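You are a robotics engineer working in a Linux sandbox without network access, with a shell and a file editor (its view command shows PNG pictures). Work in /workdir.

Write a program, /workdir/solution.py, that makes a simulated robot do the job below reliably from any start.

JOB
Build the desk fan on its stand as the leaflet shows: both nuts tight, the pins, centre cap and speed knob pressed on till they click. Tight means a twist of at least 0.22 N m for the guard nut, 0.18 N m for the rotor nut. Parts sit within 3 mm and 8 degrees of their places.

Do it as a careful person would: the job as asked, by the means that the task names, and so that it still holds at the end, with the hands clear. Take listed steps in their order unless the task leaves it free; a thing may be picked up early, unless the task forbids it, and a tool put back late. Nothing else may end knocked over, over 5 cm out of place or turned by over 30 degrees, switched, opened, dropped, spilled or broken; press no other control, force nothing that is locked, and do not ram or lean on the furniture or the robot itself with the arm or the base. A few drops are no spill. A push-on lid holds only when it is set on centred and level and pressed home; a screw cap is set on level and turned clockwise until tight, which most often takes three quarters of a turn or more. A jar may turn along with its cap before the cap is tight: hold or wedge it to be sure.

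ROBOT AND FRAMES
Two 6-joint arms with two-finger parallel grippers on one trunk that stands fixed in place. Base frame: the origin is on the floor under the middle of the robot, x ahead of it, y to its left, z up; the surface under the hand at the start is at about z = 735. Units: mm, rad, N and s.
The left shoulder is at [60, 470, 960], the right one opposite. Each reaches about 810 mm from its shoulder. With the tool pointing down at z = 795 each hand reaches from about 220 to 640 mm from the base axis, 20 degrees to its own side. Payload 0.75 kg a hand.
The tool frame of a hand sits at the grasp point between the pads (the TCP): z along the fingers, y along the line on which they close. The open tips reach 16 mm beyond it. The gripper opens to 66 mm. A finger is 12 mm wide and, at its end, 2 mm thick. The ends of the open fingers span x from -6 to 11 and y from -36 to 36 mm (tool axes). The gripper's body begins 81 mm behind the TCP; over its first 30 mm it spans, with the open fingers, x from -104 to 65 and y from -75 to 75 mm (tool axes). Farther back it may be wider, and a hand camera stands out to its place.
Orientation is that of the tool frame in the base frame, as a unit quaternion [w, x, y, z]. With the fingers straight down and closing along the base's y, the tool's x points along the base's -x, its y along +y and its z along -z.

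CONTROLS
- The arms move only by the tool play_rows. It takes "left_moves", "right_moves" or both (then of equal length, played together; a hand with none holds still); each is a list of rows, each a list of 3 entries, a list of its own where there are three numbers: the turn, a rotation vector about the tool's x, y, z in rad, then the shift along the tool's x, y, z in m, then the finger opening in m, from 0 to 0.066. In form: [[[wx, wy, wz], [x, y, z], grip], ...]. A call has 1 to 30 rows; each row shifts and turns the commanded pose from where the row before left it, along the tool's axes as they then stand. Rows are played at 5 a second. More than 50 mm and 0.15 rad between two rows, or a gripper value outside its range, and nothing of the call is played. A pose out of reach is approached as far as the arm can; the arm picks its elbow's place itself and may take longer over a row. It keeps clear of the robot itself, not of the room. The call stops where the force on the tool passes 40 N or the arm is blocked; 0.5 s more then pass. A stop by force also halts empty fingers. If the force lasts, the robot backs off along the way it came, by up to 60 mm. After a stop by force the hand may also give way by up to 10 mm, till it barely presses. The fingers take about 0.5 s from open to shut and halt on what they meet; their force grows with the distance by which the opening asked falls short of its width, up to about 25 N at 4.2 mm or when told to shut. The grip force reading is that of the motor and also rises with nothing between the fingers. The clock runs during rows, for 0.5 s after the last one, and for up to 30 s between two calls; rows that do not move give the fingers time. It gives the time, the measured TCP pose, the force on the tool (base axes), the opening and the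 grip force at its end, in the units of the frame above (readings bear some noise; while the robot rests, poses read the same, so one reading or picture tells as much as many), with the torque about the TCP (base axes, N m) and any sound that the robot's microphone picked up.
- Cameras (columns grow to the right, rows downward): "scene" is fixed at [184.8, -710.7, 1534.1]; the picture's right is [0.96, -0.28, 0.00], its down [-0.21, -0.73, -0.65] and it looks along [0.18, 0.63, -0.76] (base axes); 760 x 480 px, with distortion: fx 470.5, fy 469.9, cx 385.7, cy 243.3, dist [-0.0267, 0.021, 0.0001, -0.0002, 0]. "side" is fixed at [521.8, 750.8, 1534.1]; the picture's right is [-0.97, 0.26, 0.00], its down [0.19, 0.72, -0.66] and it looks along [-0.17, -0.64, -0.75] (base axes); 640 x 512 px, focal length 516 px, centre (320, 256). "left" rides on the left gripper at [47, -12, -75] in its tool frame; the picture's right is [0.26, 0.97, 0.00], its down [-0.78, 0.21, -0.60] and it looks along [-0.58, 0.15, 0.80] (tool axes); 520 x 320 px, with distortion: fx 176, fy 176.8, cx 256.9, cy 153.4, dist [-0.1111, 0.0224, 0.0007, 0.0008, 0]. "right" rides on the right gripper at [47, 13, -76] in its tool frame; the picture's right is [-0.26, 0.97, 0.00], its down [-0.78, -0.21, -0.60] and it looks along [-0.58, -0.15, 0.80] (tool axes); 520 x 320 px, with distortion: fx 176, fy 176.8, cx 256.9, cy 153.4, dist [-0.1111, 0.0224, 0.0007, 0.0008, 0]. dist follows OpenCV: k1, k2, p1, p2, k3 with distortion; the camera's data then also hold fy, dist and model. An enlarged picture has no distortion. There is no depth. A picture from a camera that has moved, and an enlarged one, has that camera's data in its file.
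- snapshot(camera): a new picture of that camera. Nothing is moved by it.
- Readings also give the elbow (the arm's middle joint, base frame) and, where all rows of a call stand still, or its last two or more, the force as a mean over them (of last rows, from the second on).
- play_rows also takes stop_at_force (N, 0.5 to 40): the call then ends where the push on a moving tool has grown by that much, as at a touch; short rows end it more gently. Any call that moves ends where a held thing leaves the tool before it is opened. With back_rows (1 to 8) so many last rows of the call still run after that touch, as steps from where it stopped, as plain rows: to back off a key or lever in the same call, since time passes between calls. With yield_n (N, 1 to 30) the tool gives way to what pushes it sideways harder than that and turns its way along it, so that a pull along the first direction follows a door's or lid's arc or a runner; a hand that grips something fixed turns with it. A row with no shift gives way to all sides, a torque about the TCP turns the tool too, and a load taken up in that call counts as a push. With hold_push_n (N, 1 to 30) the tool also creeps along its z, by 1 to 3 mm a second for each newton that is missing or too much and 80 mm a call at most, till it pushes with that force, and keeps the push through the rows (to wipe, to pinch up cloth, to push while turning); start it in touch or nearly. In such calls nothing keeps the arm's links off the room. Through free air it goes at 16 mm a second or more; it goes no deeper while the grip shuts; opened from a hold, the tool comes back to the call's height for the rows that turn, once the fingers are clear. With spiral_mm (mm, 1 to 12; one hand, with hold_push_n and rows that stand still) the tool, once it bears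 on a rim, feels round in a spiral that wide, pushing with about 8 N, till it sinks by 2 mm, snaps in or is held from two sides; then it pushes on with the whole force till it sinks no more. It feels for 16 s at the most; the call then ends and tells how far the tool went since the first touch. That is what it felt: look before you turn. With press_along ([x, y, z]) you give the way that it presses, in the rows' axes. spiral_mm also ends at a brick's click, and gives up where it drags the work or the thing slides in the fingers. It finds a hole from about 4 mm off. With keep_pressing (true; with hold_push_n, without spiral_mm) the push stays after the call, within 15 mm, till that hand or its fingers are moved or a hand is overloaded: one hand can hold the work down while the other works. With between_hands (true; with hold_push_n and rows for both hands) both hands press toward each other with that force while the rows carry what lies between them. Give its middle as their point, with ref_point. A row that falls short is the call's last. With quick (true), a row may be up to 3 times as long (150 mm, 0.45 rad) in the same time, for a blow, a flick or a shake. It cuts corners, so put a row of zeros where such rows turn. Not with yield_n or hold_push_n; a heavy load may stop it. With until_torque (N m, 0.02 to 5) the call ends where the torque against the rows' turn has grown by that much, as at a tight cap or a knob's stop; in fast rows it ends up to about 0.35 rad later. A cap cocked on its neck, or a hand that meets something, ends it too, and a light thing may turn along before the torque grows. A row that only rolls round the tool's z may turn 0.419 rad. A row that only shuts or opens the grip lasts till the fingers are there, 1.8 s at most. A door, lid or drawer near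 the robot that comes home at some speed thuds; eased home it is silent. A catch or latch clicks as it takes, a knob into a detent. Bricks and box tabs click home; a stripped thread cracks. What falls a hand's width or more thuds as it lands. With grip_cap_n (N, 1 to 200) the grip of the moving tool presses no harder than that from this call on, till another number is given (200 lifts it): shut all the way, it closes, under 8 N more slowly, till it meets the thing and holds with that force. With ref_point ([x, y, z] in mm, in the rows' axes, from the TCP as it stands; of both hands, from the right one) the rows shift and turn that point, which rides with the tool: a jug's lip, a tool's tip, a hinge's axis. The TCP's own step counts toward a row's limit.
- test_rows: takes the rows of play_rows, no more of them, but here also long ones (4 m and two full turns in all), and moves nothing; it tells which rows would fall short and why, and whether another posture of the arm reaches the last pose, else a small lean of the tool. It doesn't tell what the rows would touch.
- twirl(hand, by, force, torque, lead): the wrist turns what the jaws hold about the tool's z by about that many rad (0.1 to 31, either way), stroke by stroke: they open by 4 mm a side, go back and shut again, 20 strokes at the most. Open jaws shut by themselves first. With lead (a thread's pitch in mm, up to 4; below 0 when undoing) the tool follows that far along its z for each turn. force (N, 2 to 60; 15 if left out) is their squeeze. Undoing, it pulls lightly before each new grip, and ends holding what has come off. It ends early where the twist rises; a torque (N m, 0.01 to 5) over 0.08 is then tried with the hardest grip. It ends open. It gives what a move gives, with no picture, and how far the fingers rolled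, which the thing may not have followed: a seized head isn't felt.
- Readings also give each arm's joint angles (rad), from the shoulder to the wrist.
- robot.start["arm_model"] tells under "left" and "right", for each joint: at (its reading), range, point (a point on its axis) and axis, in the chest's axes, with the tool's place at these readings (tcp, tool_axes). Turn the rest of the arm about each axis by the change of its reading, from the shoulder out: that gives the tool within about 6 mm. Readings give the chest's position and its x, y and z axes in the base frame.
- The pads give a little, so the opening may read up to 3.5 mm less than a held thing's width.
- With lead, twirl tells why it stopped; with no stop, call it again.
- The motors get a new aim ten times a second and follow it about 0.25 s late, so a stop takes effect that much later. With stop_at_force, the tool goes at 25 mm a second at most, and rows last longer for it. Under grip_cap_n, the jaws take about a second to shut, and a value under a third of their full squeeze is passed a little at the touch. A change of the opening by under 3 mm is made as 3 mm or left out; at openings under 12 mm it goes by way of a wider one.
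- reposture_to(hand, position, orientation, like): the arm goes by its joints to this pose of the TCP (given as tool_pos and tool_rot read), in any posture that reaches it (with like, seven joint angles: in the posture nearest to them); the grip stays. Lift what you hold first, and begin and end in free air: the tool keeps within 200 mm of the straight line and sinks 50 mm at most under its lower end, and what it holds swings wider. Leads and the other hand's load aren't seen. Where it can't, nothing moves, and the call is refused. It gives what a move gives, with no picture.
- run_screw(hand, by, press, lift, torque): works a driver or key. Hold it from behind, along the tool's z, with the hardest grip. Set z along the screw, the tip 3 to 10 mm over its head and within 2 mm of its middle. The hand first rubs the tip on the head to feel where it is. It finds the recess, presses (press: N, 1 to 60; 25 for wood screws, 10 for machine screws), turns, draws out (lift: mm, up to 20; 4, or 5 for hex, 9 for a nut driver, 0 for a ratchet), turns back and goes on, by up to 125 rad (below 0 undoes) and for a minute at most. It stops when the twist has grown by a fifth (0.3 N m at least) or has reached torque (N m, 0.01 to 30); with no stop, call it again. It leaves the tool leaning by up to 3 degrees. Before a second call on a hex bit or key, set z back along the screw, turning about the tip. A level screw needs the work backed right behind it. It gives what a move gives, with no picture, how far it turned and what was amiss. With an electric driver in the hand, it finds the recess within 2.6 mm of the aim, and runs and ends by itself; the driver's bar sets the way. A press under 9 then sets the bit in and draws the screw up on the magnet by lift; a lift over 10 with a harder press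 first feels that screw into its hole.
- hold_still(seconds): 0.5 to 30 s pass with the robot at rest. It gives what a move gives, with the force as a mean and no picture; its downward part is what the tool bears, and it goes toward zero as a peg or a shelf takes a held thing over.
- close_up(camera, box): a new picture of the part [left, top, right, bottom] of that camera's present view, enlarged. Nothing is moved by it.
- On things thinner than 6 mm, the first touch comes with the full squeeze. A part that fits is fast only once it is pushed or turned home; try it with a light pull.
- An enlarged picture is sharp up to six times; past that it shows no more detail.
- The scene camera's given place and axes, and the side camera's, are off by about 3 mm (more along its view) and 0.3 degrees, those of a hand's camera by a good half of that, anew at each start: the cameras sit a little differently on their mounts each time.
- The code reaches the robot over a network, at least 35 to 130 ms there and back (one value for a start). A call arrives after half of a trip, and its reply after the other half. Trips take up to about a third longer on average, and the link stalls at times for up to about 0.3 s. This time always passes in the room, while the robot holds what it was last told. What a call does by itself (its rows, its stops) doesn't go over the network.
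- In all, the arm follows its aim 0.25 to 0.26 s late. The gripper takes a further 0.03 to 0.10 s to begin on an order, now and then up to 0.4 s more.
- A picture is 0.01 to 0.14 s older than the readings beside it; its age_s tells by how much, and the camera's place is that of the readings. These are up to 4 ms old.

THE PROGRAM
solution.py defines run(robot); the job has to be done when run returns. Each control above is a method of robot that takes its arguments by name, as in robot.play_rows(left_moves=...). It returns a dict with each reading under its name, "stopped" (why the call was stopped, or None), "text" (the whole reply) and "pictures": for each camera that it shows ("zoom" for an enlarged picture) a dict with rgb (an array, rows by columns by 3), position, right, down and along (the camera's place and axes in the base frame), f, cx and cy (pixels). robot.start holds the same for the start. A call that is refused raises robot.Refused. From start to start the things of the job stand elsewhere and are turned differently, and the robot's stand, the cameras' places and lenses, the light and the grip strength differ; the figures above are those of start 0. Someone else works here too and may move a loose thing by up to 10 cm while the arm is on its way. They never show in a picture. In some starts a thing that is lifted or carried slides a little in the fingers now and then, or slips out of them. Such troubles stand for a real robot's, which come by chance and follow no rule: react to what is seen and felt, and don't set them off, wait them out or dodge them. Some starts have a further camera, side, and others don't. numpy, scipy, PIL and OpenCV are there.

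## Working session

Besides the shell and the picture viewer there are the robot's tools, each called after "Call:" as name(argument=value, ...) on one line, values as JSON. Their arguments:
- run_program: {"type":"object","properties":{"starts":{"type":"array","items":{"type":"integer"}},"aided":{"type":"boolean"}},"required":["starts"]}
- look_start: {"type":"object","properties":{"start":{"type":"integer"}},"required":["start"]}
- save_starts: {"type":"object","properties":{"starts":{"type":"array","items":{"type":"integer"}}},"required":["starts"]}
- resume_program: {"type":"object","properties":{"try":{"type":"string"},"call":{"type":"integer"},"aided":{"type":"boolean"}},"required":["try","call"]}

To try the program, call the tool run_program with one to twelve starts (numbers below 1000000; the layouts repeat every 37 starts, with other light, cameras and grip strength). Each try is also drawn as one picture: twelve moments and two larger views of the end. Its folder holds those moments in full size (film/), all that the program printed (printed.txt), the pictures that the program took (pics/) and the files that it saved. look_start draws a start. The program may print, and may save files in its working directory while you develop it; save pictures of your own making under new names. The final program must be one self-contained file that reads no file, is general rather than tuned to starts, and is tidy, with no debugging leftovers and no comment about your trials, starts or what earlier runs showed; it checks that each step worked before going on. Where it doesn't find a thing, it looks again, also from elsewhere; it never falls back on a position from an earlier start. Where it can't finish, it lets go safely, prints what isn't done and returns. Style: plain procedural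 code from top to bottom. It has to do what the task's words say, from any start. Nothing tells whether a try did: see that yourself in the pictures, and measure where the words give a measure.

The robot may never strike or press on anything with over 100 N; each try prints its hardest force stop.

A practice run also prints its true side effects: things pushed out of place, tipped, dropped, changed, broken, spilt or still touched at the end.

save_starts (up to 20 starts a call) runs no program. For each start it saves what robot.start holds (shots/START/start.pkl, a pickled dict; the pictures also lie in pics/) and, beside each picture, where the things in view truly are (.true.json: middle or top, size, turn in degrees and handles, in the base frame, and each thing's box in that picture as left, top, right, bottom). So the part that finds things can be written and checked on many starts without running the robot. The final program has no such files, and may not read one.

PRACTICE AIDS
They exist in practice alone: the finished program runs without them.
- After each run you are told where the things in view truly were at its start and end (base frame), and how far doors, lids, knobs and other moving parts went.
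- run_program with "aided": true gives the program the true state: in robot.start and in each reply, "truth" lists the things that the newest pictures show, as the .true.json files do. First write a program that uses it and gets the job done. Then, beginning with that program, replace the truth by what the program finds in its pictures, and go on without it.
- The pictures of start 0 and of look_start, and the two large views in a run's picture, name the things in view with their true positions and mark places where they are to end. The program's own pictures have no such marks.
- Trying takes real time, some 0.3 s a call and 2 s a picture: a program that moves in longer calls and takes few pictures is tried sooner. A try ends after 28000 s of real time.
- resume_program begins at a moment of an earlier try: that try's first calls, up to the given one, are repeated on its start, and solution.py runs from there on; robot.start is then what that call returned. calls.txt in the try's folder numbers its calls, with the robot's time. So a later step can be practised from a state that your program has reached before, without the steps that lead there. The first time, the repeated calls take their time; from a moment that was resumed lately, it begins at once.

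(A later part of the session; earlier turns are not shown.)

```bash
cd /workdir; sed -n 1681,2110p solution.py
```

```text
    return found


def look_at_load(hand, name):
    """Looks how the part sits in the fingers now. One that is held far from its middle tips more easily."""
    arm = NODES[name]["pose"][:3, 3] - TIP
    slips = [carried(spread((mm, 0.1, mm), (deg / (2 if norm(arm) > 70 else 4), deg, deg / 4)), arm)
             for mm, deg in ((0.6, 1), (2.5, 5), (5, 14))]
    loosen(name, slips[0])
    return look(hand, name, *slips[1:], least=0.55)


def check_load(hand, name):
    if ARMS[hand]["width"] < 1 or not (look_at_load(hand, name) or NODES[name].get("hidden")):
        raise Trouble(f"the {name} is not in the hand as it should be")


def is_on_table(name):
    return NODES[name]["parent"] is None and corners_of(name)[:, 2].min() < JOB.table + 10


def grasp(name, way):
    hand, grip = way["hand"], way["grip"]
    park(other_hand(hand))
    hover = max(35, corners_of(name)[:, 2].max() - apply(where(name) @ grip, TIP)[2] + 12)
    travel(hand, raised(where(name) @ grip, hover), way["opening"])
    loosen(name, on_top(1.5, 5 * (NODES[name]["kind"] in ("pin", "blade", "hub"))))
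    found = look_closely(hand, name)
    doubtful = not found or NODES[name]["kind"] == "pin" and found["match"] < 0.88
    shifted = doubtful and is_on_table(name) and search_near(hand, name, 8, 0.72)
    if shifted or not found:
        if not shifted and name != "stand":
            del NODES[name]
        raise Trouble(f"the {name} is not where it was")
    slide_to(hand, raised(where(name) @ grip, hover - 22), 8, rest=1)
    if not look(hand, name, on_top(6, 20), least=0.55):
        raise Trouble(f"the {name} is no longer where it was")
    slide_to(hand, where(name) @ grip, 5)
    settle(hand, where(name) @ grip, (1.2, 1.2, 1.5), TIP)
    if set_fingers(hand, 0, 4)["stopped"]:
        set_fingers(hand, 0, 4)
    if not -7 < ARMS[hand]["width"] - way["width"] < 2 or ARMS[hand]["width"] < 1:
        raise Trouble(f"the fingers did not close on the {name}")
    hang(name, hand)
    askew = abs(wrap(np.arcsin(np.clip(grip[2, 1], -1, 1)), PI / 2)) / DEG  # the fingers may turn it square by so much
    loosen(name, spread((0.7 + askew / 8, 2, 0.4), (2 + askew / 2, 1, 3 + askew)))


def take(name, way):
    grasp(name, way)
    slide_to(way["hand"], raised(where(way["hand"]), 28), 7, rest=1)
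    check_load(way["hand"], name)


def draw_up(hand, rise):
    """Raises the hand. An arm that is still pressing down needs more than one go, unless it holds something."""
    top = where(hand)[2, 3] + rise
    for _ in range(1 if held_by(hand) else 3):
        path = column(hand, where(hand), top - where(hand)[2, 3])[1:] or [ARMS[hand]["q"]]
        follow(hand, path, rest=1)
        if where(hand)[2, 3] > true_tool(hand, path[-1])[2, 3] - 8:
            break


def let_go(hand, name, parent, by=10):
    """Opens the fingers by so much and draws the hand up from the part, which stays with parent."""
    set_fingers(hand, min(ARMS[hand]["width"] + by, 66), 3)
    hang(name, parent)
    loosen(name, spread(1.2, 2))
    rebase(hand)
    draw_up(hand, max(corners_of(name)[:, 2].max() - apply(where(hand), TIP)[2], 0) + 22)


def lower(hand, name, X):
    travel(hand, raised(X @ inv(NODES[name]["pose"]), 18))
    look_at_load(hand, name)
    slide_to(hand, raised(X @ inv(NODES[name]["pose"]), 5), 4, rest=1)
    push_to(hand, raised(X @ inv(NODES[name]["pose"]), -1.5))
    press(hand, NODES[name]["pose"][:3, 3], (2, 4), where(name)[2, 3] - X[2, 3] - 0.7)
    bear(hand, 0)


def put_down(hand, name, X):
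    lower(hand, name, X)
    let_go(hand, name, None)
    rest_on_table(name)
    look(hand, name, on_top(6, 20))


def spot_for(hand, name, X):
    """The nearest free spot where the hand can leave its part the way it rests at X, or just over such a spot if the
    fingers stand out; None if there is none."""
    spots, detour = free_spots(name, X)
    grip, things = inv(NODES[name]["pose"]), obstacles(hand, standing(name) + JOB.planned)
    upright_grip = reach_costs(spots[:, :3, 3], (0,))[HANDS.index(hand)]
    cost = arm_cost(hand, spots @ grip, 35) + np.minimum(upright_grip, 3) + detour
    for lift, k in itertools.product((0, 3, 6, 10, 16), np.argsort(cost)[:min(200, np.isfinite(cost).sum())]):
        T = raised(spots[k], lift) @ grip
        if arm_cost(hand, T, 35) < np.inf and crowding(hand, T, min(ARMS[hand]["width"] + 12, 66), things, 35) < 6:
            return raised(spots[k], lift)
    return None


def inspect(name):
    """Looks from close by how the part rests. If it is not to be seen there, the next search leaves that place out."""
    X = frame(corners_of(name).mean(0))
    try:
        hand, pose = easiest_approach(name, X, (-25, 0, 65), 66)
        park(other_hand(hand))
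        travel(hand, X @ pose, 66)
        if not (search_near(hand, name, 12, 0.68) or look_closely(hand, name)):
            raise Trouble(f"the {name} is not where it seemed to be")
    except Trouble:
        JOB.mirages.append(X[:3, 3])
        del NODES[name]
        raise
    NODES[name]["unsure"] = False


def swings(X, T, beyond):
    """For each tool pose on the fallen part at X, the turn about the fingers' line that sets the part upright, as far
    as the hand then leans by no more than beyond."""
    line, along = T[..., :3, 1], T[..., :3, 2]
    axis = line * np.sign(np.cross(line, X[:3, 2] - 0.2 * along)[..., 2:] + 1e-9)
    return axis * np.clip(beyond - np.arcsin(np.cross(axis, along)[..., 2:]), 0, lean_of(X))


def turn_over(name, beyond):
    """Takes a fallen part with the hand leaning one way, and puts it down with the hand leaning the other way."""
    X = where(name)
    way = easiest_grip(name, lambda grips: 4 * (abs(grips[:, 2, 1]) - norm(swings(X, X @ grips, beyond), axis=1)))
    hand, swing = way["hand"], swings(X, X @ way["grip"], beyond)
    grasp(name, way)
    draw_up(hand, 30)
    for share in (1, 0.8, 0.6):
        spot = spot_for(hand, name, lowered(NODES[name]["kind"], nudged(where(name), np.r_[0, 0, 0, share * swing])))
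        if spot is not None:
            put_down(hand, name, spot)
            NODES[name]["unsure"] = True
            return
    raise Trouble(f"no room to turn the {name} over")


def set_upright(name):
    """If the part may have fallen over, sees to it that it rests in its usual way."""
    for beyond in (30, 38, 38, 45, 45):
        if NODES[name].get("unsure"):
            inspect(name)
        if not has_fallen(NODES[name]["kind"], where(name)):
            return
        turn_over(name, beyond * DEG)
    raise Trouble(f"the {name} does not come upright")


def fetch(name, goals, rise, straight=False):
    """Gets the part into a hand that can take it to one of the goals, by way of the table if need be."""
    set_upright(name)
    for k in range(4):
        way = plan(name, goals, rise, straight, relay=RELAY * (1 + k))
        if way["cost"] == np.inf:
            break
        take(name, way)
        if way["final"]:
            return way
        put_down(way["hand"], name, way["goal"])
    raise Trouble(f"no way to bring the {name} to its place")


# ---------------------------------------------------------------- a place to build in

POST, LUG = (0, -112.1), 100.0
NEAR = np.array([1, 1, 0, 0, 0, 100])  # weighs a turn of the stand against a shift
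# kind: its height on the stand
SEATS = {"knob": 19.7, "rear guard": 94.6, "guard nut": 98.3, "spacer": 110.8, "hub": 120.9, "blade": 125,
         "cover": 139.2, "rotor nut": 153.8, "front guard": 134.3, "pin": 145.3, "cap": 195.3}


def seats_for(kind):
    """Every pose, in the stand's frame, that a part of this kind may have on the fan."""
    quarters = np.array([upright(yaw=k * PI / 2) for k in range(4)])
    spins = np.array([upright(z=SEATS[kind], yaw=k * PI / 12) for k in range(24)])
    if kind == "pin":
        return (quarters[:, None] @ upright(yaw=PI / 4) @ upright(LUG) @ spins).reshape(-1, 4, 4)
    if kind in ROUND:
        return upright(*POST) @ spins if kind == "knob" else spins
    return quarters @ upright(17 * (kind == "blade"), 0, SEATS[kind])


def reach_costs(points, tilts=TILTS, rise=35):
    """For each hand, how awkward it is to bring the fingertips to the points."""
    costs = []
    for hand in HANDS:
        heading = np.arctan2(*(points - SHOULDER[hand]).T[1::-1])
        costs.append([arm_cost(hand, pointing(points + (0, 0, 15), heading, tilt * DEG), rise) for tilt in tilts])
    return np.min(costs, 1)


def loose_parts():
    return [name for name in parts() if NODES[name]["parent"] is None and name not in ("stand", "rack")]


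def stages_to(sites):
    """The poses through which the stand slides to each of the sites."""
    here = where("stand")
    turns = wrap(np.arctan2(sites[:, 1, 0], sites[:, 0, 0]) - yaw_of(here))
    return np.array([frame(here[:3, 3] + share * (sites - here)[:, :3, 3], about_z(yaw_of(here) + share * turns))
                     for share in np.arange(1, 7) / 6])


def sliding_costs(sites, grips):
    """How awkward it is to slide the stand with each hand, to each site and in each grip."""
    return np.array([arm_cost(hand, stages_to(sites)[:, :, None] @ grips, 20).max(0) for hand in HANDS])


def handover_costs(sites):
    """For the fan at each site, how awkward the best spot is at which the other hand can leave a part for the left
    and for the right one."""
    roomy = cv2.distanceTransform(JOB.ground, cv2.DIST_L2, 3)[::25, ::25] > 45
    spots = np.c_[GRID[::25, ::25][roomy], np.full(roomy.sum(), JOB.table)]
    cost = reach_costs(spots, TILTS[:4]) + reach_costs(spots, (0,))[::-1]
    spots, cost = spots[cost.min(0) < np.inf], cost[:, None, cost.min(0) < np.inf]
    wrists = [spots + 100 * unit((SHOULDER[hand] - spots) * (1, 1, 0)) for hand in HANDS]
    room = np.min([norm(sites[:, None, :3, 3] - points, axis=2) for points in [spots, *wrists]], 0)
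    x, y = np.moveaxis(np.linalg.inv(sites)[:, :2] @ np.c_[spots, np.ones(len(spots))].T, 1, 0)
    blocked = (room < 130) | (abs(x) < 110) & (abs(y + 35) < 145)
    return RELAY + np.where(blocked, np.inf, cost + 0.04 * np.maximum(175 - room, 0)).min(2, initial=15)


def site_costs(sites):
    """How hard it is to build the fan with its stand at each of these poses."""
    def at(x, y, z):
        return (sites @ (x, y, z, 1))[:, :3]

    placing = {"knob": reach_costs(at(*POST, 25), (0, 15)) + 0.1 * np.maximum(280 - at(*POST, 0)[:, 0], 0)}
    for k, (pin, blade) in enumerate(zip(names_of("pin"), names_of("blade"))):
        lug = np.array([sites @ upright(yaw=(k + 0.5) * PI / 2) @ tips_at((LUG, 0, 150), turn, -45 * DEG)
                        for turn in (-0.3, 0, 0.3)])
        slot = np.array([sites @ upright(yaw=k * PI / 2) @ tips_at((17, 0, 143), 0, tilt * DEG) for tilt in (-15, -28)])
        placing[pin] = np.array([arm_cost(hand, lug, 45).min(0, initial=30) for hand in HANDS])
        placing[blade] = np.minimum([arm_cost(hand, slot, 45).min(0) for hand in HANDS],
                                    reach_costs(at(*about_z(k * PI / 2) @ (17, 0, 143)), (0,), 45))
    on_shaft, handover = 1.5 * reach_costs(at(0, 0, 130), rise=80), handover_costs(sites)
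    total = 3 * (reach_costs(at(0, 0, 102), (0,), 110) + reach_costs(at(0, 0, 158), (0,), 50)).min(0)  # the screwing
    back = np.linalg.inv(stages_to(sites))
    for name in loose_parts():
        kind, outline = NODES[name]["kind"], apply(where(name), skin_of(shape_of(name))[::8])
        taking = np.minimum(reach_costs(outline.mean(0, keepdims=True)), 99)
        near = back[:, :, :2] @ np.c_[outline, np.ones(len(outline))].T
        under = ((abs(near[:, :, 0]) < 80) & (abs(near[:, :, 1] + 35) < 113)).any((0, 2))
        beside = norm(near[-1].mean(-1), axis=1) < 165 * (kind not in ("knob", "rear guard"))
        in_the_way = (under | beside) * RELAY * (4 if kind.endswith("guard") else 1)
        passing = handover * (3 if kind.endswith("guard") else 1)
        fetching = np.maximum(np.minimum(taking - taking.min(), passing), in_the_way)
        total = total + (placing.get(name, on_shaft) + fetching).min(0)
    return total


def choose_site():
    """Where the stand should be: where it is, unless another place is much easier."""
    here = where("stand")
    x, y, yaw = np.mgrid[JOB.edge + 77:600:20, -280:281:20, 0:2 * PI - 0.01:PI / 12].reshape(3, -1)
    sites = frame(np.c_[x, y, 0 * x + JOB.table], about_z(yaw))
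    free, first = JOB.ground.copy(), JOB.edge - CORNER[0]
    free[first - 12:first + 4] = free[first + 4]  # the foot may come right up to the table's edge
    if "rack" in NODES:
        cv2.fillConvexPoly(free, footprint(SHAPES["rack"], where("rack")), 0)
    foot = stages_to(sites)[1:, :, :2] @ np.c_[SHAPES["stand"]["edges"][:20, :3], np.ones(20)].T
    u, v = np.moveaxis(np.clip(np.int32(foot - CORNER[:, None]), 0, (CELL * CELLS - 1)[:, None]), 2, 0)
    room = cv2.distanceTransform(free, cv2.DIST_L2, 3)[u, v].min((0, 2))
    sites = np.r_[[here], sites[room > 12]]
    cost = site_costs(sites) + np.r_[0, 4 + 0.08 * np.maximum(26 - room[room > 12], 0)]
    cost += 0.003 * norm((sites - here)[:, :3, 3], axis=1) + 0.5 * norm((sites - here)[:, :3, 0], axis=1)
    grips, _, _, taking = taking_costs("stand", standing("stand"))
    best = np.argsort(cost)[:300]
    sliding = sliding_costs(sites[best], grips) + taking
    choice = best[np.argmin(cost[best] + sliding.min((0, 2)) * (best > 0))]
    return sites[choice], choice > 0


def in_the_way(name, planned, margin):
    """Whether the part stands where the planned things are to be, or could not be taken from beside the fan."""
    skin = apply(where(name), skin_of(shape_of(name)))
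    swept = np.concatenate([skin * (1, 1, 0) + (0, 0, JOB.table + z) for z in (10, 100, 115, 135)])
    if min(distances(shape, apply(inv(X), swept)).min() for shape, X in planned) < margin:
        return True
    later = taking_costs(name, standing(name, "stand") + planned[:3])[3].min()
    return later > max(taking_costs(name, standing(name))[3].min() + 1, 1.8)


def make_room(names, planned, margin):
    """Puts aside those of the parts that are in the way of the planned things."""
    site = JOB.planned[0][1]
    for name in sorted(names, key=lambda n: norm(where(n)[:3, 3] - site[:3, 3])):
        set_upright(name)
        if in_the_way(name, planned, margin):
            kind = NODES[name]["kind"]
            way = plan(name, site @ seats_for(kind), 60, kind in TIGHT, aside=True)
            if way["cost"] < np.inf:
                take(name, way)
                put_down(way["hand"], name, way["goal"])


def plan_fan(site):
    JOB.planned = [(SHAPES["stand"], site)] + [(SHAPES[kind], site @ seats_for(kind)[0])
                                               for kind in ("rear guard", "front guard")]


def slide_stand(site):
    """The stand is too heavy for one hand to carry, so it slides over the table, pulled up a little."""
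    way = easiest_grip("stand", lambda grips: sliding_costs(site[None], grips))
    hand = way["hand"]
    grasp("stand", way)
    for _ in range(4):
        poses = [raised(X @ way["grip"], 7) for X in between(where("stand"), site, 5)]
        stopped = lead(hand, path_through(hand, poses), rest=2)["stopped"]
        if not stopped or ARMS[hand]["width"] < way["width"] - 7:
            break
    bear(hand, 0)
    set_fingers(hand, way["opening"], 3)
    let_go(hand, "stand", None, 0)
    loosen("stand", spread((4, 4, 4), (3, 3, 6)))
    rest_on_table("stand")
    look_at_fan([*fixed_cameras(), hand])


def place_stand():
    site, elsewhere = choose_site()
    for _ in range(4 * elsewhere):
        plan_fan(site)
        JOB.planned += [(SHAPES["stand"], X) for X in stages_to(site[None])[:, 0]]
        make_room(loose_parts(), JOB.planned[:1] * 3 + JOB.planned[3:], 15)
        slide_stand(site)
        reached, wanted = site_costs(np.array([where("stand"), site]))
        if norm(gap(where("stand"), site) * NEAR) < 14 and reached < wanted + 5:
            break
    plan_fan(where("stand"))


# ---------------------------------------------------------------- mounting a part

# kind: the part that takes it, and its heights on the stand where it meets something narrow
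FITS = {"knob": ("stand", 28.2), "rear guard": ("stand", 97.7), "guard nut": ("stand", 109.5),
        "spacer": ("stand", 167, 136.4), "hub": ("stand", 167, 136.4), "blade": ("hub", 138.9),
        "cover": ("stand", 167, 155), "rotor nut": ("stand", 167), "front guard": ("rear guard", 139),
        "pin": ("front guard", 158.8), "cap": ("front guard", 201.3)}
FIRMLY = (7, 11, 15, 19, 23, 27, 30, 33)  # N
IN_THE_GRIP = {"knob": FIRMLY[:5], "cap": FIRMLY[:5], "pin": FIRMLY[:1]}  # what they bear without slipping
NO_FEELING = ("rear guard", "guard nut")  # feeling round would tip the loose guard or jolt it off its square
WITH_THE_TIPS = {"knob": FIRMLY, "cap": FIRMLY, "pin": FIRMLY, "blade": FIRMLY[:2]}


def fan_for(kind):
    """The stand's frame as the part that takes this kind shows it."""
    base = FITS[kind][0]
    return where(base) @ upright(z=-SEATS.get(base, 0))


def height_of(name):
    return (inv(fan_for(NODES[name]["kind"])) @ where(name))[2, 3]


def open_seats(name):
    kind = NODES[name]["kind"]
    seats = seats_for(kind)
    for other in mounted():
        if other != name and NODES[other]["kind"] == kind:
            seats = seats[norm((fan_for(kind) @ seats - where(other))[:, :3, 3], axis=1) > 12]
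    return seats


def tool_for(name, seat, height):
    """The tool's pose that holds the part over its seat, at this height on the stand."""
    return fan_for(NODES[name]["kind"]) @ raised(seat, height - seat[2, 3]) @ inv(NODES[name]["pose"])


def look_at_fan(cameras, *names):
    """Looks how the stand has shifted, and at its outer guard and these parts. Gives those that it saw."""
    loosen("stand", on_top(1, 0.5))
    guard = [name for name in mounted() if name in ("rear guard", "front guard")][-1:]
    for last in (False, True):
        found = [look(camera, "stand", on_top(4, 4), on_top(10, 15), least=0.66) for camera in cameras]
        if any(found) or last or not any(search_near(c, "stand", 45, 0.68) for c in cameras if c not in HANDS):
            break
    return [name for camera, name in itertools.product(cameras, dict.fromkeys(guard + list(names)))
            if name != "stand" and look(camera, name, *[] if any(found) else [on_top(2, 1.5)])]


def nearest_seat(name):
    seats = open_seats(name)
    misses = fan_for(NODES[name]["kind"]) @ seats - where(name)
    return seats[norm(misses[:, :3] * [30, 30, 30, 1], axis=(1, 2)).argmin()]


def off_seat(name):
    """How far the part is from the nearest seat: mm sideways, mm too high, and degrees."""
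    miss = inv(fan_for(NODES[name]["kind"]) @ nearest_seat(name)) @ where(name)
    angle = lean_of(miss) if NODES[name]["kind"] in ROUND else norm(rotvec(miss))
    return norm(miss[:2, 3]), miss[2, 3], angle / DEG


def suppose_in_place(name, parent):
    """For a part that has left the fingers at its place: it most likely stands in there."""
    kind = NODES[name]["kind"]
    base = FITS[kind][0]
    put_node(name, base, inv(where(base)) @ fan_for(kind) @ raised(nearest_seat(name), 3), spread((1, 1, 3), 3))
    hang(name, parent)


def bring(name):
    """Fetches the part and holds it over its place. Gives the hand and the seat."""
    kind = NODES[name]["kind"]
    (base, gate, *_), seats = FITS[kind], open_seats(name)
    proud = 4 * (kind == "pin")  # the fingers leave a pin before it is pressed home
    way = fetch(name, raised(fan_for(kind) @ seats, proud), gate - SEATS[kind] - proud + 22, kind in TIGHT)
    hand, seat = way["hand"], seats[way["index"]]
    JOB.brought = dict(NODES[name], parent=base, pose=inv(where(base)) @ fan_for(kind) @ seat)
    for rise in (max(25, 160 - gate) if kind != "knob" else 25, 0):
        above = column(hand, tool_for(name, seat, gate + 18), rise)
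        if not above:
            raise Trouble(f"out of the {hand} arm's reach")
        travel(hand, true_tool(hand, above[-1]))
        check_load(hand, name)
        look_at_fan([*fixed_cameras(), hand], base, name)
    return hand, seat


def line_up(hand, name, seat, gate):
    """Holds the part just over its way in."""
    if height_of(name) < gate + 3:
        slide_to(hand, raised(where(hand), gate + 9 - height_of(name)), 4)
```

```bash
cd /workdir; sed -n 2111,2488p solution.py
```

```text
    slide_to(hand, tool_for(name, seat, gate + 6), 5, rest=1)
    check_load(hand, name)
    look_at_fan([hand], FITS[NODES[name]["kind"]][0])
    settle(hand, tool_for(name, seat, gate + 2.5), (0.6, 1.2, 0.8), NODES[name]["pose"][:3, 3])


def press_down(hand, name, forces, height):
    press(hand, NODES[name]["pose"][:3, 3], forces, height_of(name) - height)


def feel_round(hand):
    """Feels in a spiral for the way in."""
    arm, down = ARMS[hand], (-where(hand)[2, :3]).tolist()
    if not send(hand, [arm["aim"]] * 5, hold_push_n=8, spiral_mm=3, press_along=down)["stopped"]:
        send(hand, [arm["aim"]] * 8, hold_push_n=1, press_along=down)
        arm["aim"] = arm["q"] + SAG


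def enter(hand, name, seat, gate):
    """Gets the part past a narrow place."""
    inside = max(gate - 2.5, seat[2, 3] + 1.5)
    for _ in range(4):
        line_up(hand, name, seat, gate)
        push_to(hand, tool_for(name, seat, max(gate - 5.5, seat[2, 3] - 2)), 2)
        press_down(hand, name, (4,), inside)
        if height_of(name) > inside and not JOB.clicks and name not in NO_FEELING:
            feel_round(hand)
            press_down(hand, name, (4,), inside)
        if JOB.clicks:
            return
        check_load(hand, name)
        look_at_fan([hand], FITS[NODES[name]["kind"]][0])
        aside, _, angle = off_seat(name)
        if height_of(name) < inside + 0.5 and aside < 3 + max(inside - height_of(name), 0) / 4 and angle < 9:
            return
    raise Trouble(f"the {name} does not go in")


def release(hand, name):
    bear(hand, 0)
    let_go(hand, name, FITS[NODES[name]["kind"]][0])
    if off_seat(name)[1] < -2:
        suppose_in_place(name, NODES[name]["parent"])


def is_home(name):
    kind = NODES[name]["kind"]
    return JOB.clicks > 0 if kind in CLICKING else kind in TIGHT or (np.abs(off_seat(name)) < (2.4, 1.8, 6.5)).all()


def check_seat(hand, name):
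    """Looks whether the part sits as it should, unless a click or its twist has shown that. One that can be pressed
    home afterwards only has to stand in its place."""
    kind = NODES[name]["kind"]
    base = FITS[kind][0]
    loosen(name, spread((0.5, 0.5, 2), 1))
    look_at_fan([*fixed_cameras(), hand], base)
    found = [look(camera, name, spread(3, 6)) for camera in (hand, *fixed_cameras())]
    in_place = is_home(name) or kind in WITH_THE_TIPS and (np.abs(off_seat(name)) < (3, 9, 12)).all()
    if not (JOB.clicks or kind in TIGHT or any(found) and in_place):
        hang(name, None)
        raise Trouble(f"the {name} does not sit right")
    if is_home(name):
        seat = inv(where(base)) @ fan_for(kind) @ nearest_seat(name)
        pin_down(name, base, seat, spread((0.4, 0.4, 1), (0.7, 0.7, 1e3 if kind in ROUND else 1.5)))


def top_of(name):
    return frame(apply(where(name), (0, 0, shape_of(name)["edges"][:, 2].max())))


def press_home(name):
    """Presses on the middle of the part with the shut fingertips."""
    hand, touch = easiest_approach(name, top_of(name), NAIL, 0)
    park(other_hand(hand))
    travel(hand, raised(top_of(name) @ touch, 20), 0)
    look_at_fan([hand], name)
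    slide_to(hand, raised(top_of(name) @ touch, 3.5), 5)
    settle(hand, raised(top_of(name) @ touch, 3.5), (0.9, 1.5, 3), NAIL)
    push_to(hand, raised(top_of(name) @ touch, -2))
    JOB.tried.append((hand, where(hand)))
    press(hand, NAIL, WITH_THE_TIPS[NODES[name]["kind"]], off_seat(name)[1] + 6, top_of(name)[:3, 3])
    bear(hand, 0)
    draw_up(hand, 30)
    loosen(name, spread((0, 0, 4), 2))
    return hand


def push_down(hand, name, seat):
    """Pushes the part to its seat. Where it binds, the hand eases off and centres it anew."""
    kind = NODES[name]["kind"]
    for _ in range(3):
        push_to(hand, tool_for(name, seat, SEATS[kind] - 1))
        if kind in CLICKING or height_of(name) < SEATS[kind] + 6:
            break
        push_to(hand, tool_for(name, seat, height_of(name) + 1))
    press_down(hand, name, IN_THE_GRIP.get(kind, (3, 7)), SEATS[kind] + (-2.5 if kind in CLICKING else 0.7))


def put_on(name):
    kind = NODES[name]["kind"]
    hand, seat = bring(name)
    for gate in FITS[kind][1:]:
        if gate == FITS[kind][1] or height_of(name) > gate - 2.5:
            enter(hand, name, seat, gate)
    if not JOB.clicks and (kind in CLICKING or height_of(name) > SEATS[kind] + 1.2):
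        push_down(hand, name, seat)
    if kind == "front guard":  # its lugs have to lie right over those of the rear guard
        settle(hand, tool_for(name, seat, SEATS[kind] + 1), (0.6, 1, 0.4), NODES[name]["pose"][:3, 3])
    if kind == "pin" and not JOB.clicks and height_of(name) > SEATS[kind] + 5.5:  # it may stand on the lower lug
        feel_round(hand)
    release(hand, name)
    check_seat(hand, name)


def fit_on(name):
    clicking = NODES[name]["kind"] in CLICKING
    if not (clicking and name in mounted()):
        put_on(name)
    for _ in range(2):
        if not is_home(name):
            check_seat(press_home(name), name)
    if not is_home(name):
        if not clicking or off_seat(name)[1] > 4.5:  # it has not caught yet, so it can be taken off again
            hang(name, None)
        raise Trouble(f"the {name} does not go home")


# ---------------------------------------------------------------- the nuts

STROKE = 2.85  # the wrist rolls from so far on one side to so far on the other
STEADYING = {"guard nut": 11, "rotor nut": 7}  # N; the harder the press on a nut, the sooner the fingers slip round it


def rolled(hand):
    return -SIDE[hand] * ARMS[hand]["q"][5]


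def roll(hand, by, step, **options):
    """Rolls the wrist, clockwise seen from the hand. Gives whether it was stopped."""
    arm, n = ARMS[hand], int(np.ceil(abs(by) / step + 1e-6))
    for k in range(0, n, 30):
        rows = [[[0, 0, by / n], [0, 0, 0], arm["opening"] / 1000]] * min(30, n - k)
        reply = JOB.robot.play_rows(**{hand + "_moves": rows}, **options)
        take_readings(reply)
        arm["aim"] = arm["q"] if reply["stopped"] else arm["aim"] - np.eye(6)[5] * SIDE[hand] * by / n * len(rows)
        if reply["stopped"]:
            return True
    return False


def leave_on_thread(hand, name):
    on_shaft = upright(z=max(height_of(name), SEATS[name]))
    bear(hand, 0)
    let_go(hand, name, "stand", 12 * (ARMS[hand]["width"] > 5))  # fingers that have lost it stay shut beside it
    put_node(name, "stand", on_shaft, spread((0.3, 0.3, 2), 0.5))


def regrip(hand, name):
    """Lets go, rolls back above the nut, looks how high it stands and takes it anew."""
    width, height, clearance = GRIPS[name]
    leave_on_thread(hand, name)
    ARMS[hand]["opening"] = width + 2 * clearance
    roll(hand, -STROKE - rolled(hand), 0.41)
    rebase(hand)
    if "rear guard" not in look_at_fan([hand, *fixed_cameras()], name) and name == "guard nut":
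        raise Trouble("the rear guard has come off its square")
    T = where("stand") @ tips_at((0, 0, height_of(name) + height), 0, 0) @ frame((2.5, 0, 0))
    T = T @ upright(yaw=yaw_of(inv(T) @ where(hand)))
    slide_to(hand, raised(T, shape_of(name)["edges"][:, 2].max() - height + 4), 8)
    slide_to(hand, T, 5)
    for _ in range(2):
        if settle(hand, T, (1.2, 1.5, 1.2)):
            break
    set_fingers(hand, 0, 3)
    hang(name, hand)
    if ARMS[hand]["width"] < width - 8:
        raise Trouble(f"the fingers did not close on the {name}")


def tighten(hand, name, force, margin):
    """Turns the nut on in small steps, and presses on it so that the stand does not turn along. The twist counts only
    while the fingertips are clear of what is under the nut."""
    bear(hand, force, (0, 0, TIP[2]))
    twists = [0]
    for _ in range(22):
        roll(hand, 0.03, 0.015)
        twists.append(-ARMS[hand]["twist"])
        if apply(inv(where("stand")) @ where(hand), TIP)[2] < SEATS[name] + 2.5:
            break
        if min(twists[-2:]) > TIGHT[name] + margin:
            return True
    return False


def turn_guard_back(name, gate):
    """Takes the guard by its rim, turns it to its nearest seat without lifting it against the nut, and lowers it."""
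    way = easiest_grip(name, is_leaning)
    hand, seat = way["hand"], nearest_seat(name)
    grasp(name, way)
    poses = between(where(name), where("stand") @ raised(seat, gate + 1.5 - seat[2, 3]), 4)
    lead(hand, path_through(hand, [X @ inv(NODES[name]["pose"]) for X in poses]), rest=1)
    check_load(hand, name)
    look_at_fan([hand])
    settle(hand, tool_for(name, seat, gate + 1.5), (0.6, 1.2, 0.8), NODES[name]["pose"][:3, 3])
    push_to(hand, tool_for(name, seat, SEATS[name] - 2), 2)
    release(hand, name)


def check_rear_guard():
    """Till its nut is down, the rear guard can jump off its square and lie turned on top of it."""
    name = "rear guard"
    for _ in range(3):
        if name in look_at_fan(fixed_cameras()) and is_home(name):
            return
        view = zoom("scene", corners_of(name), 25)
        poses = [where("stand") @ upright(z=SEATS[name] + 2, yaw=yaw * DEG) for yaw in range(0, 90, 5)]
        fits = [fit(shape_of(name), X, spread(2, 2.5), [view], screen_for(name, view)) for X in poses]
        best = max(fits, key=lambda found: found["match"])
        if best["match"] < 0.7:
            raise Trouble(f"the {name} is not on the stand")
        put_node(name, "stand", inv(where("stand")) @ best["pose"], spread(2, 1))
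        if not is_home(name):
            turn_guard_back(name, FITS[name][1])
    raise Trouble(f"the {name} does not go back on its square")


def hold_on_thread(name):
    """Gets the nut onto its thread and into a hand that points along it. Gives that hand."""
    if name not in mounted():
        hand, seat = bring(name)
        enter(hand, name, seat, FITS[name][1])
        if not is_leaning(NODES[name]["pose"]):
            return hand
        leave_on_thread(hand, name)
        look_at_fan([hand, *fixed_cameras()], name)
    way = easiest_grip(name, lambda grips: np.where(is_leaning(grips), np.inf, 0))
    grasp(name, way)
    return way["hand"]


def screw_on(name):
    hand, force, margin = hold_on_thread(name), STEADYING[name], 0.12
    for _ in range(24):
        high, stand = height_of(name) - SEATS[name], where("stand")
        if high > 2.2:
            push_to(hand, raised(where(hand), -2.5))
            roll(hand, STROKE - rolled(hand), 0.35, until_torque=0.2)
        else:
            bear(hand, 3, (0, 0, TIP[2]))
            if roll(hand, max(STROKE - 0.7 - rolled(hand), 0), 0.1, until_torque=0.1) and high < 1.5:
                if tighten(hand, name, force, margin):
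                    release(hand, name)
                    return check_seat(hand, name)
                margin = max(margin - 0.02, 0.06)
        regrip(hand, name)
        if wrap(yaw_of(where("stand")) - yaw_of(stand)) < -6 * DEG:
            force = min(force + 3, 20)
    raise Trouble(f"the {name} does not get tight")


# ---------------------------------------------------------------- when a step fails

def is_fast(name):
    """Whether the part cannot be lifted off where it is."""
    if name in TIGHT:
        aside, high, _ = off_seat(name)
        return aside < 6 and -6 < high < 7.5
    return name == "stand" or name == "rear guard" and "guard nut" in mounted() or JOB.clicks > 0


def is_at_its_place(name):
    return FITS[NODES[name]["kind"]][0] in ["stand", *mounted()] and off_seat(name)[0] < 15


def set_down(hand, name):
    """Puts what the hand holds on the table, the way it rested before; failing that, lowers it there as it is. If
    there is no free spot, it goes back to where it was."""
    rest, as_held = NODES[name]["rest"], lowered(NODES[name]["kind"], where(name))
    for X, leave in ((rest, put_down), (as_held, lower)):
        spot = spot_for(hand, name, X)
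        if spot is not None:
            return leave(hand, name, spot)
    if arm_cost(hand, rest @ inv(NODES[name]["pose"]), 18) < np.inf:
        return put_down(hand, name, rest)
    return lower(hand, name, moved(as_held, (rest - as_held)[:3, 3] * (1, 1, 0)))


def free_hands():
    """Sets down what the hands still hold and draws them back."""
    for hand in HANDS:
        name = held_by(hand)
        bear(hand, 0)
        if name and not is_fast(name) and ARMS[hand]["width"] > 1:
            draw_up(hand, 40)
            if ARMS[hand]["width"] > 1:
                set_down(hand, name)
        name = held_by(hand)
        set_fingers(hand, min(ARMS[hand]["width"] + 12, 66), 3)
        if name and is_fast(name):
            hang(name, None if name == "stand" else FITS[NODES[name]["kind"]][0])
        elif name and is_at_its_place(name):
            suppose_in_place(name, None)
        elif name:
            del NODES[name]
        if not is_parked(hand):
            draw_up(hand, 60)
    for hand in HANDS:
        park(hand)


def take_stock():
    """Looks whether the stand and the parts on the table are where they were, and searches for those that are not."""
    look_at_fan(fixed_cameras())
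    gone = [name for name in loose_parts()
            if is_on_table(name) and not any(look(camera, name, least=0.65) for camera in fixed_cameras())]
    gone += [name for name in STEPS if name not in NODES]
    if gone:
        find(gone)


def attempt(step, name):
    """Does the step; after any trouble it clears the hands, looks around and begins the step anew."""
    last, JOB.clicks, JOB.mirages, JOB.brought = None, 0, [], None
    for _ in range(8):
        try:
            if last:
                free_hands()
            if last and JOB.ground is not None:
                take_stock()
            return step(name)
        except Exception as trouble:
            last = trouble
            JOB.tried += [(hand, where(hand)) for hand in HANDS]
    raise Trouble(last)


# ---------------------------------------------------------------- the job

STEPS = [name for kind in ("stand", *SEATS) for name in names_of(kind)]  # the leaflet's order


def carry_out(name):
    if JOB.ground is None:
        survey()
    if name == "stand" or name in STEPS[:3] and norm(gap(where("stand"), JOB.planned[0][1]) * NEAR) > 35:
        place_stand()
    if name == "stand":
        return
    if JOB.brought and (JOB.mirages or name not in NODES):  # it is not on the table, so it may be on the fan after all
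        NODES[name], JOB.brought = JOB.brought, None
        suppose_in_place(name, NODES[name]["parent"])
    if name not in NODES and find([name]):
        raise Trouble(f"could not find the {name}")
    if JOB.clicks:
        return suppose_in_place(name, FITS[NODES[name]["kind"]][0])
    if name == "rear guard":
        plan_fan(where("stand"))
        make_room([other for other in loose_parts() if other != name], JOB.planned, 25)
    if name == "guard nut":
        check_rear_guard()
    (screw_on if name in TIGHT else fit_on)(name)


def run(robot):
    begin(robot)
    for done, name in enumerate(STEPS):
        try:
            attempt(carry_out, name)
        except Trouble as trouble:
            print(f"Stopped because {trouble}. Not done: {', '.join(STEPS[done:])}.")
            break
    else:
        print("The fan is built.")
    try:
        free_hands()
    except Exception as trouble:
        print(f"The hands could not be drawn back: {trouble}.")
```

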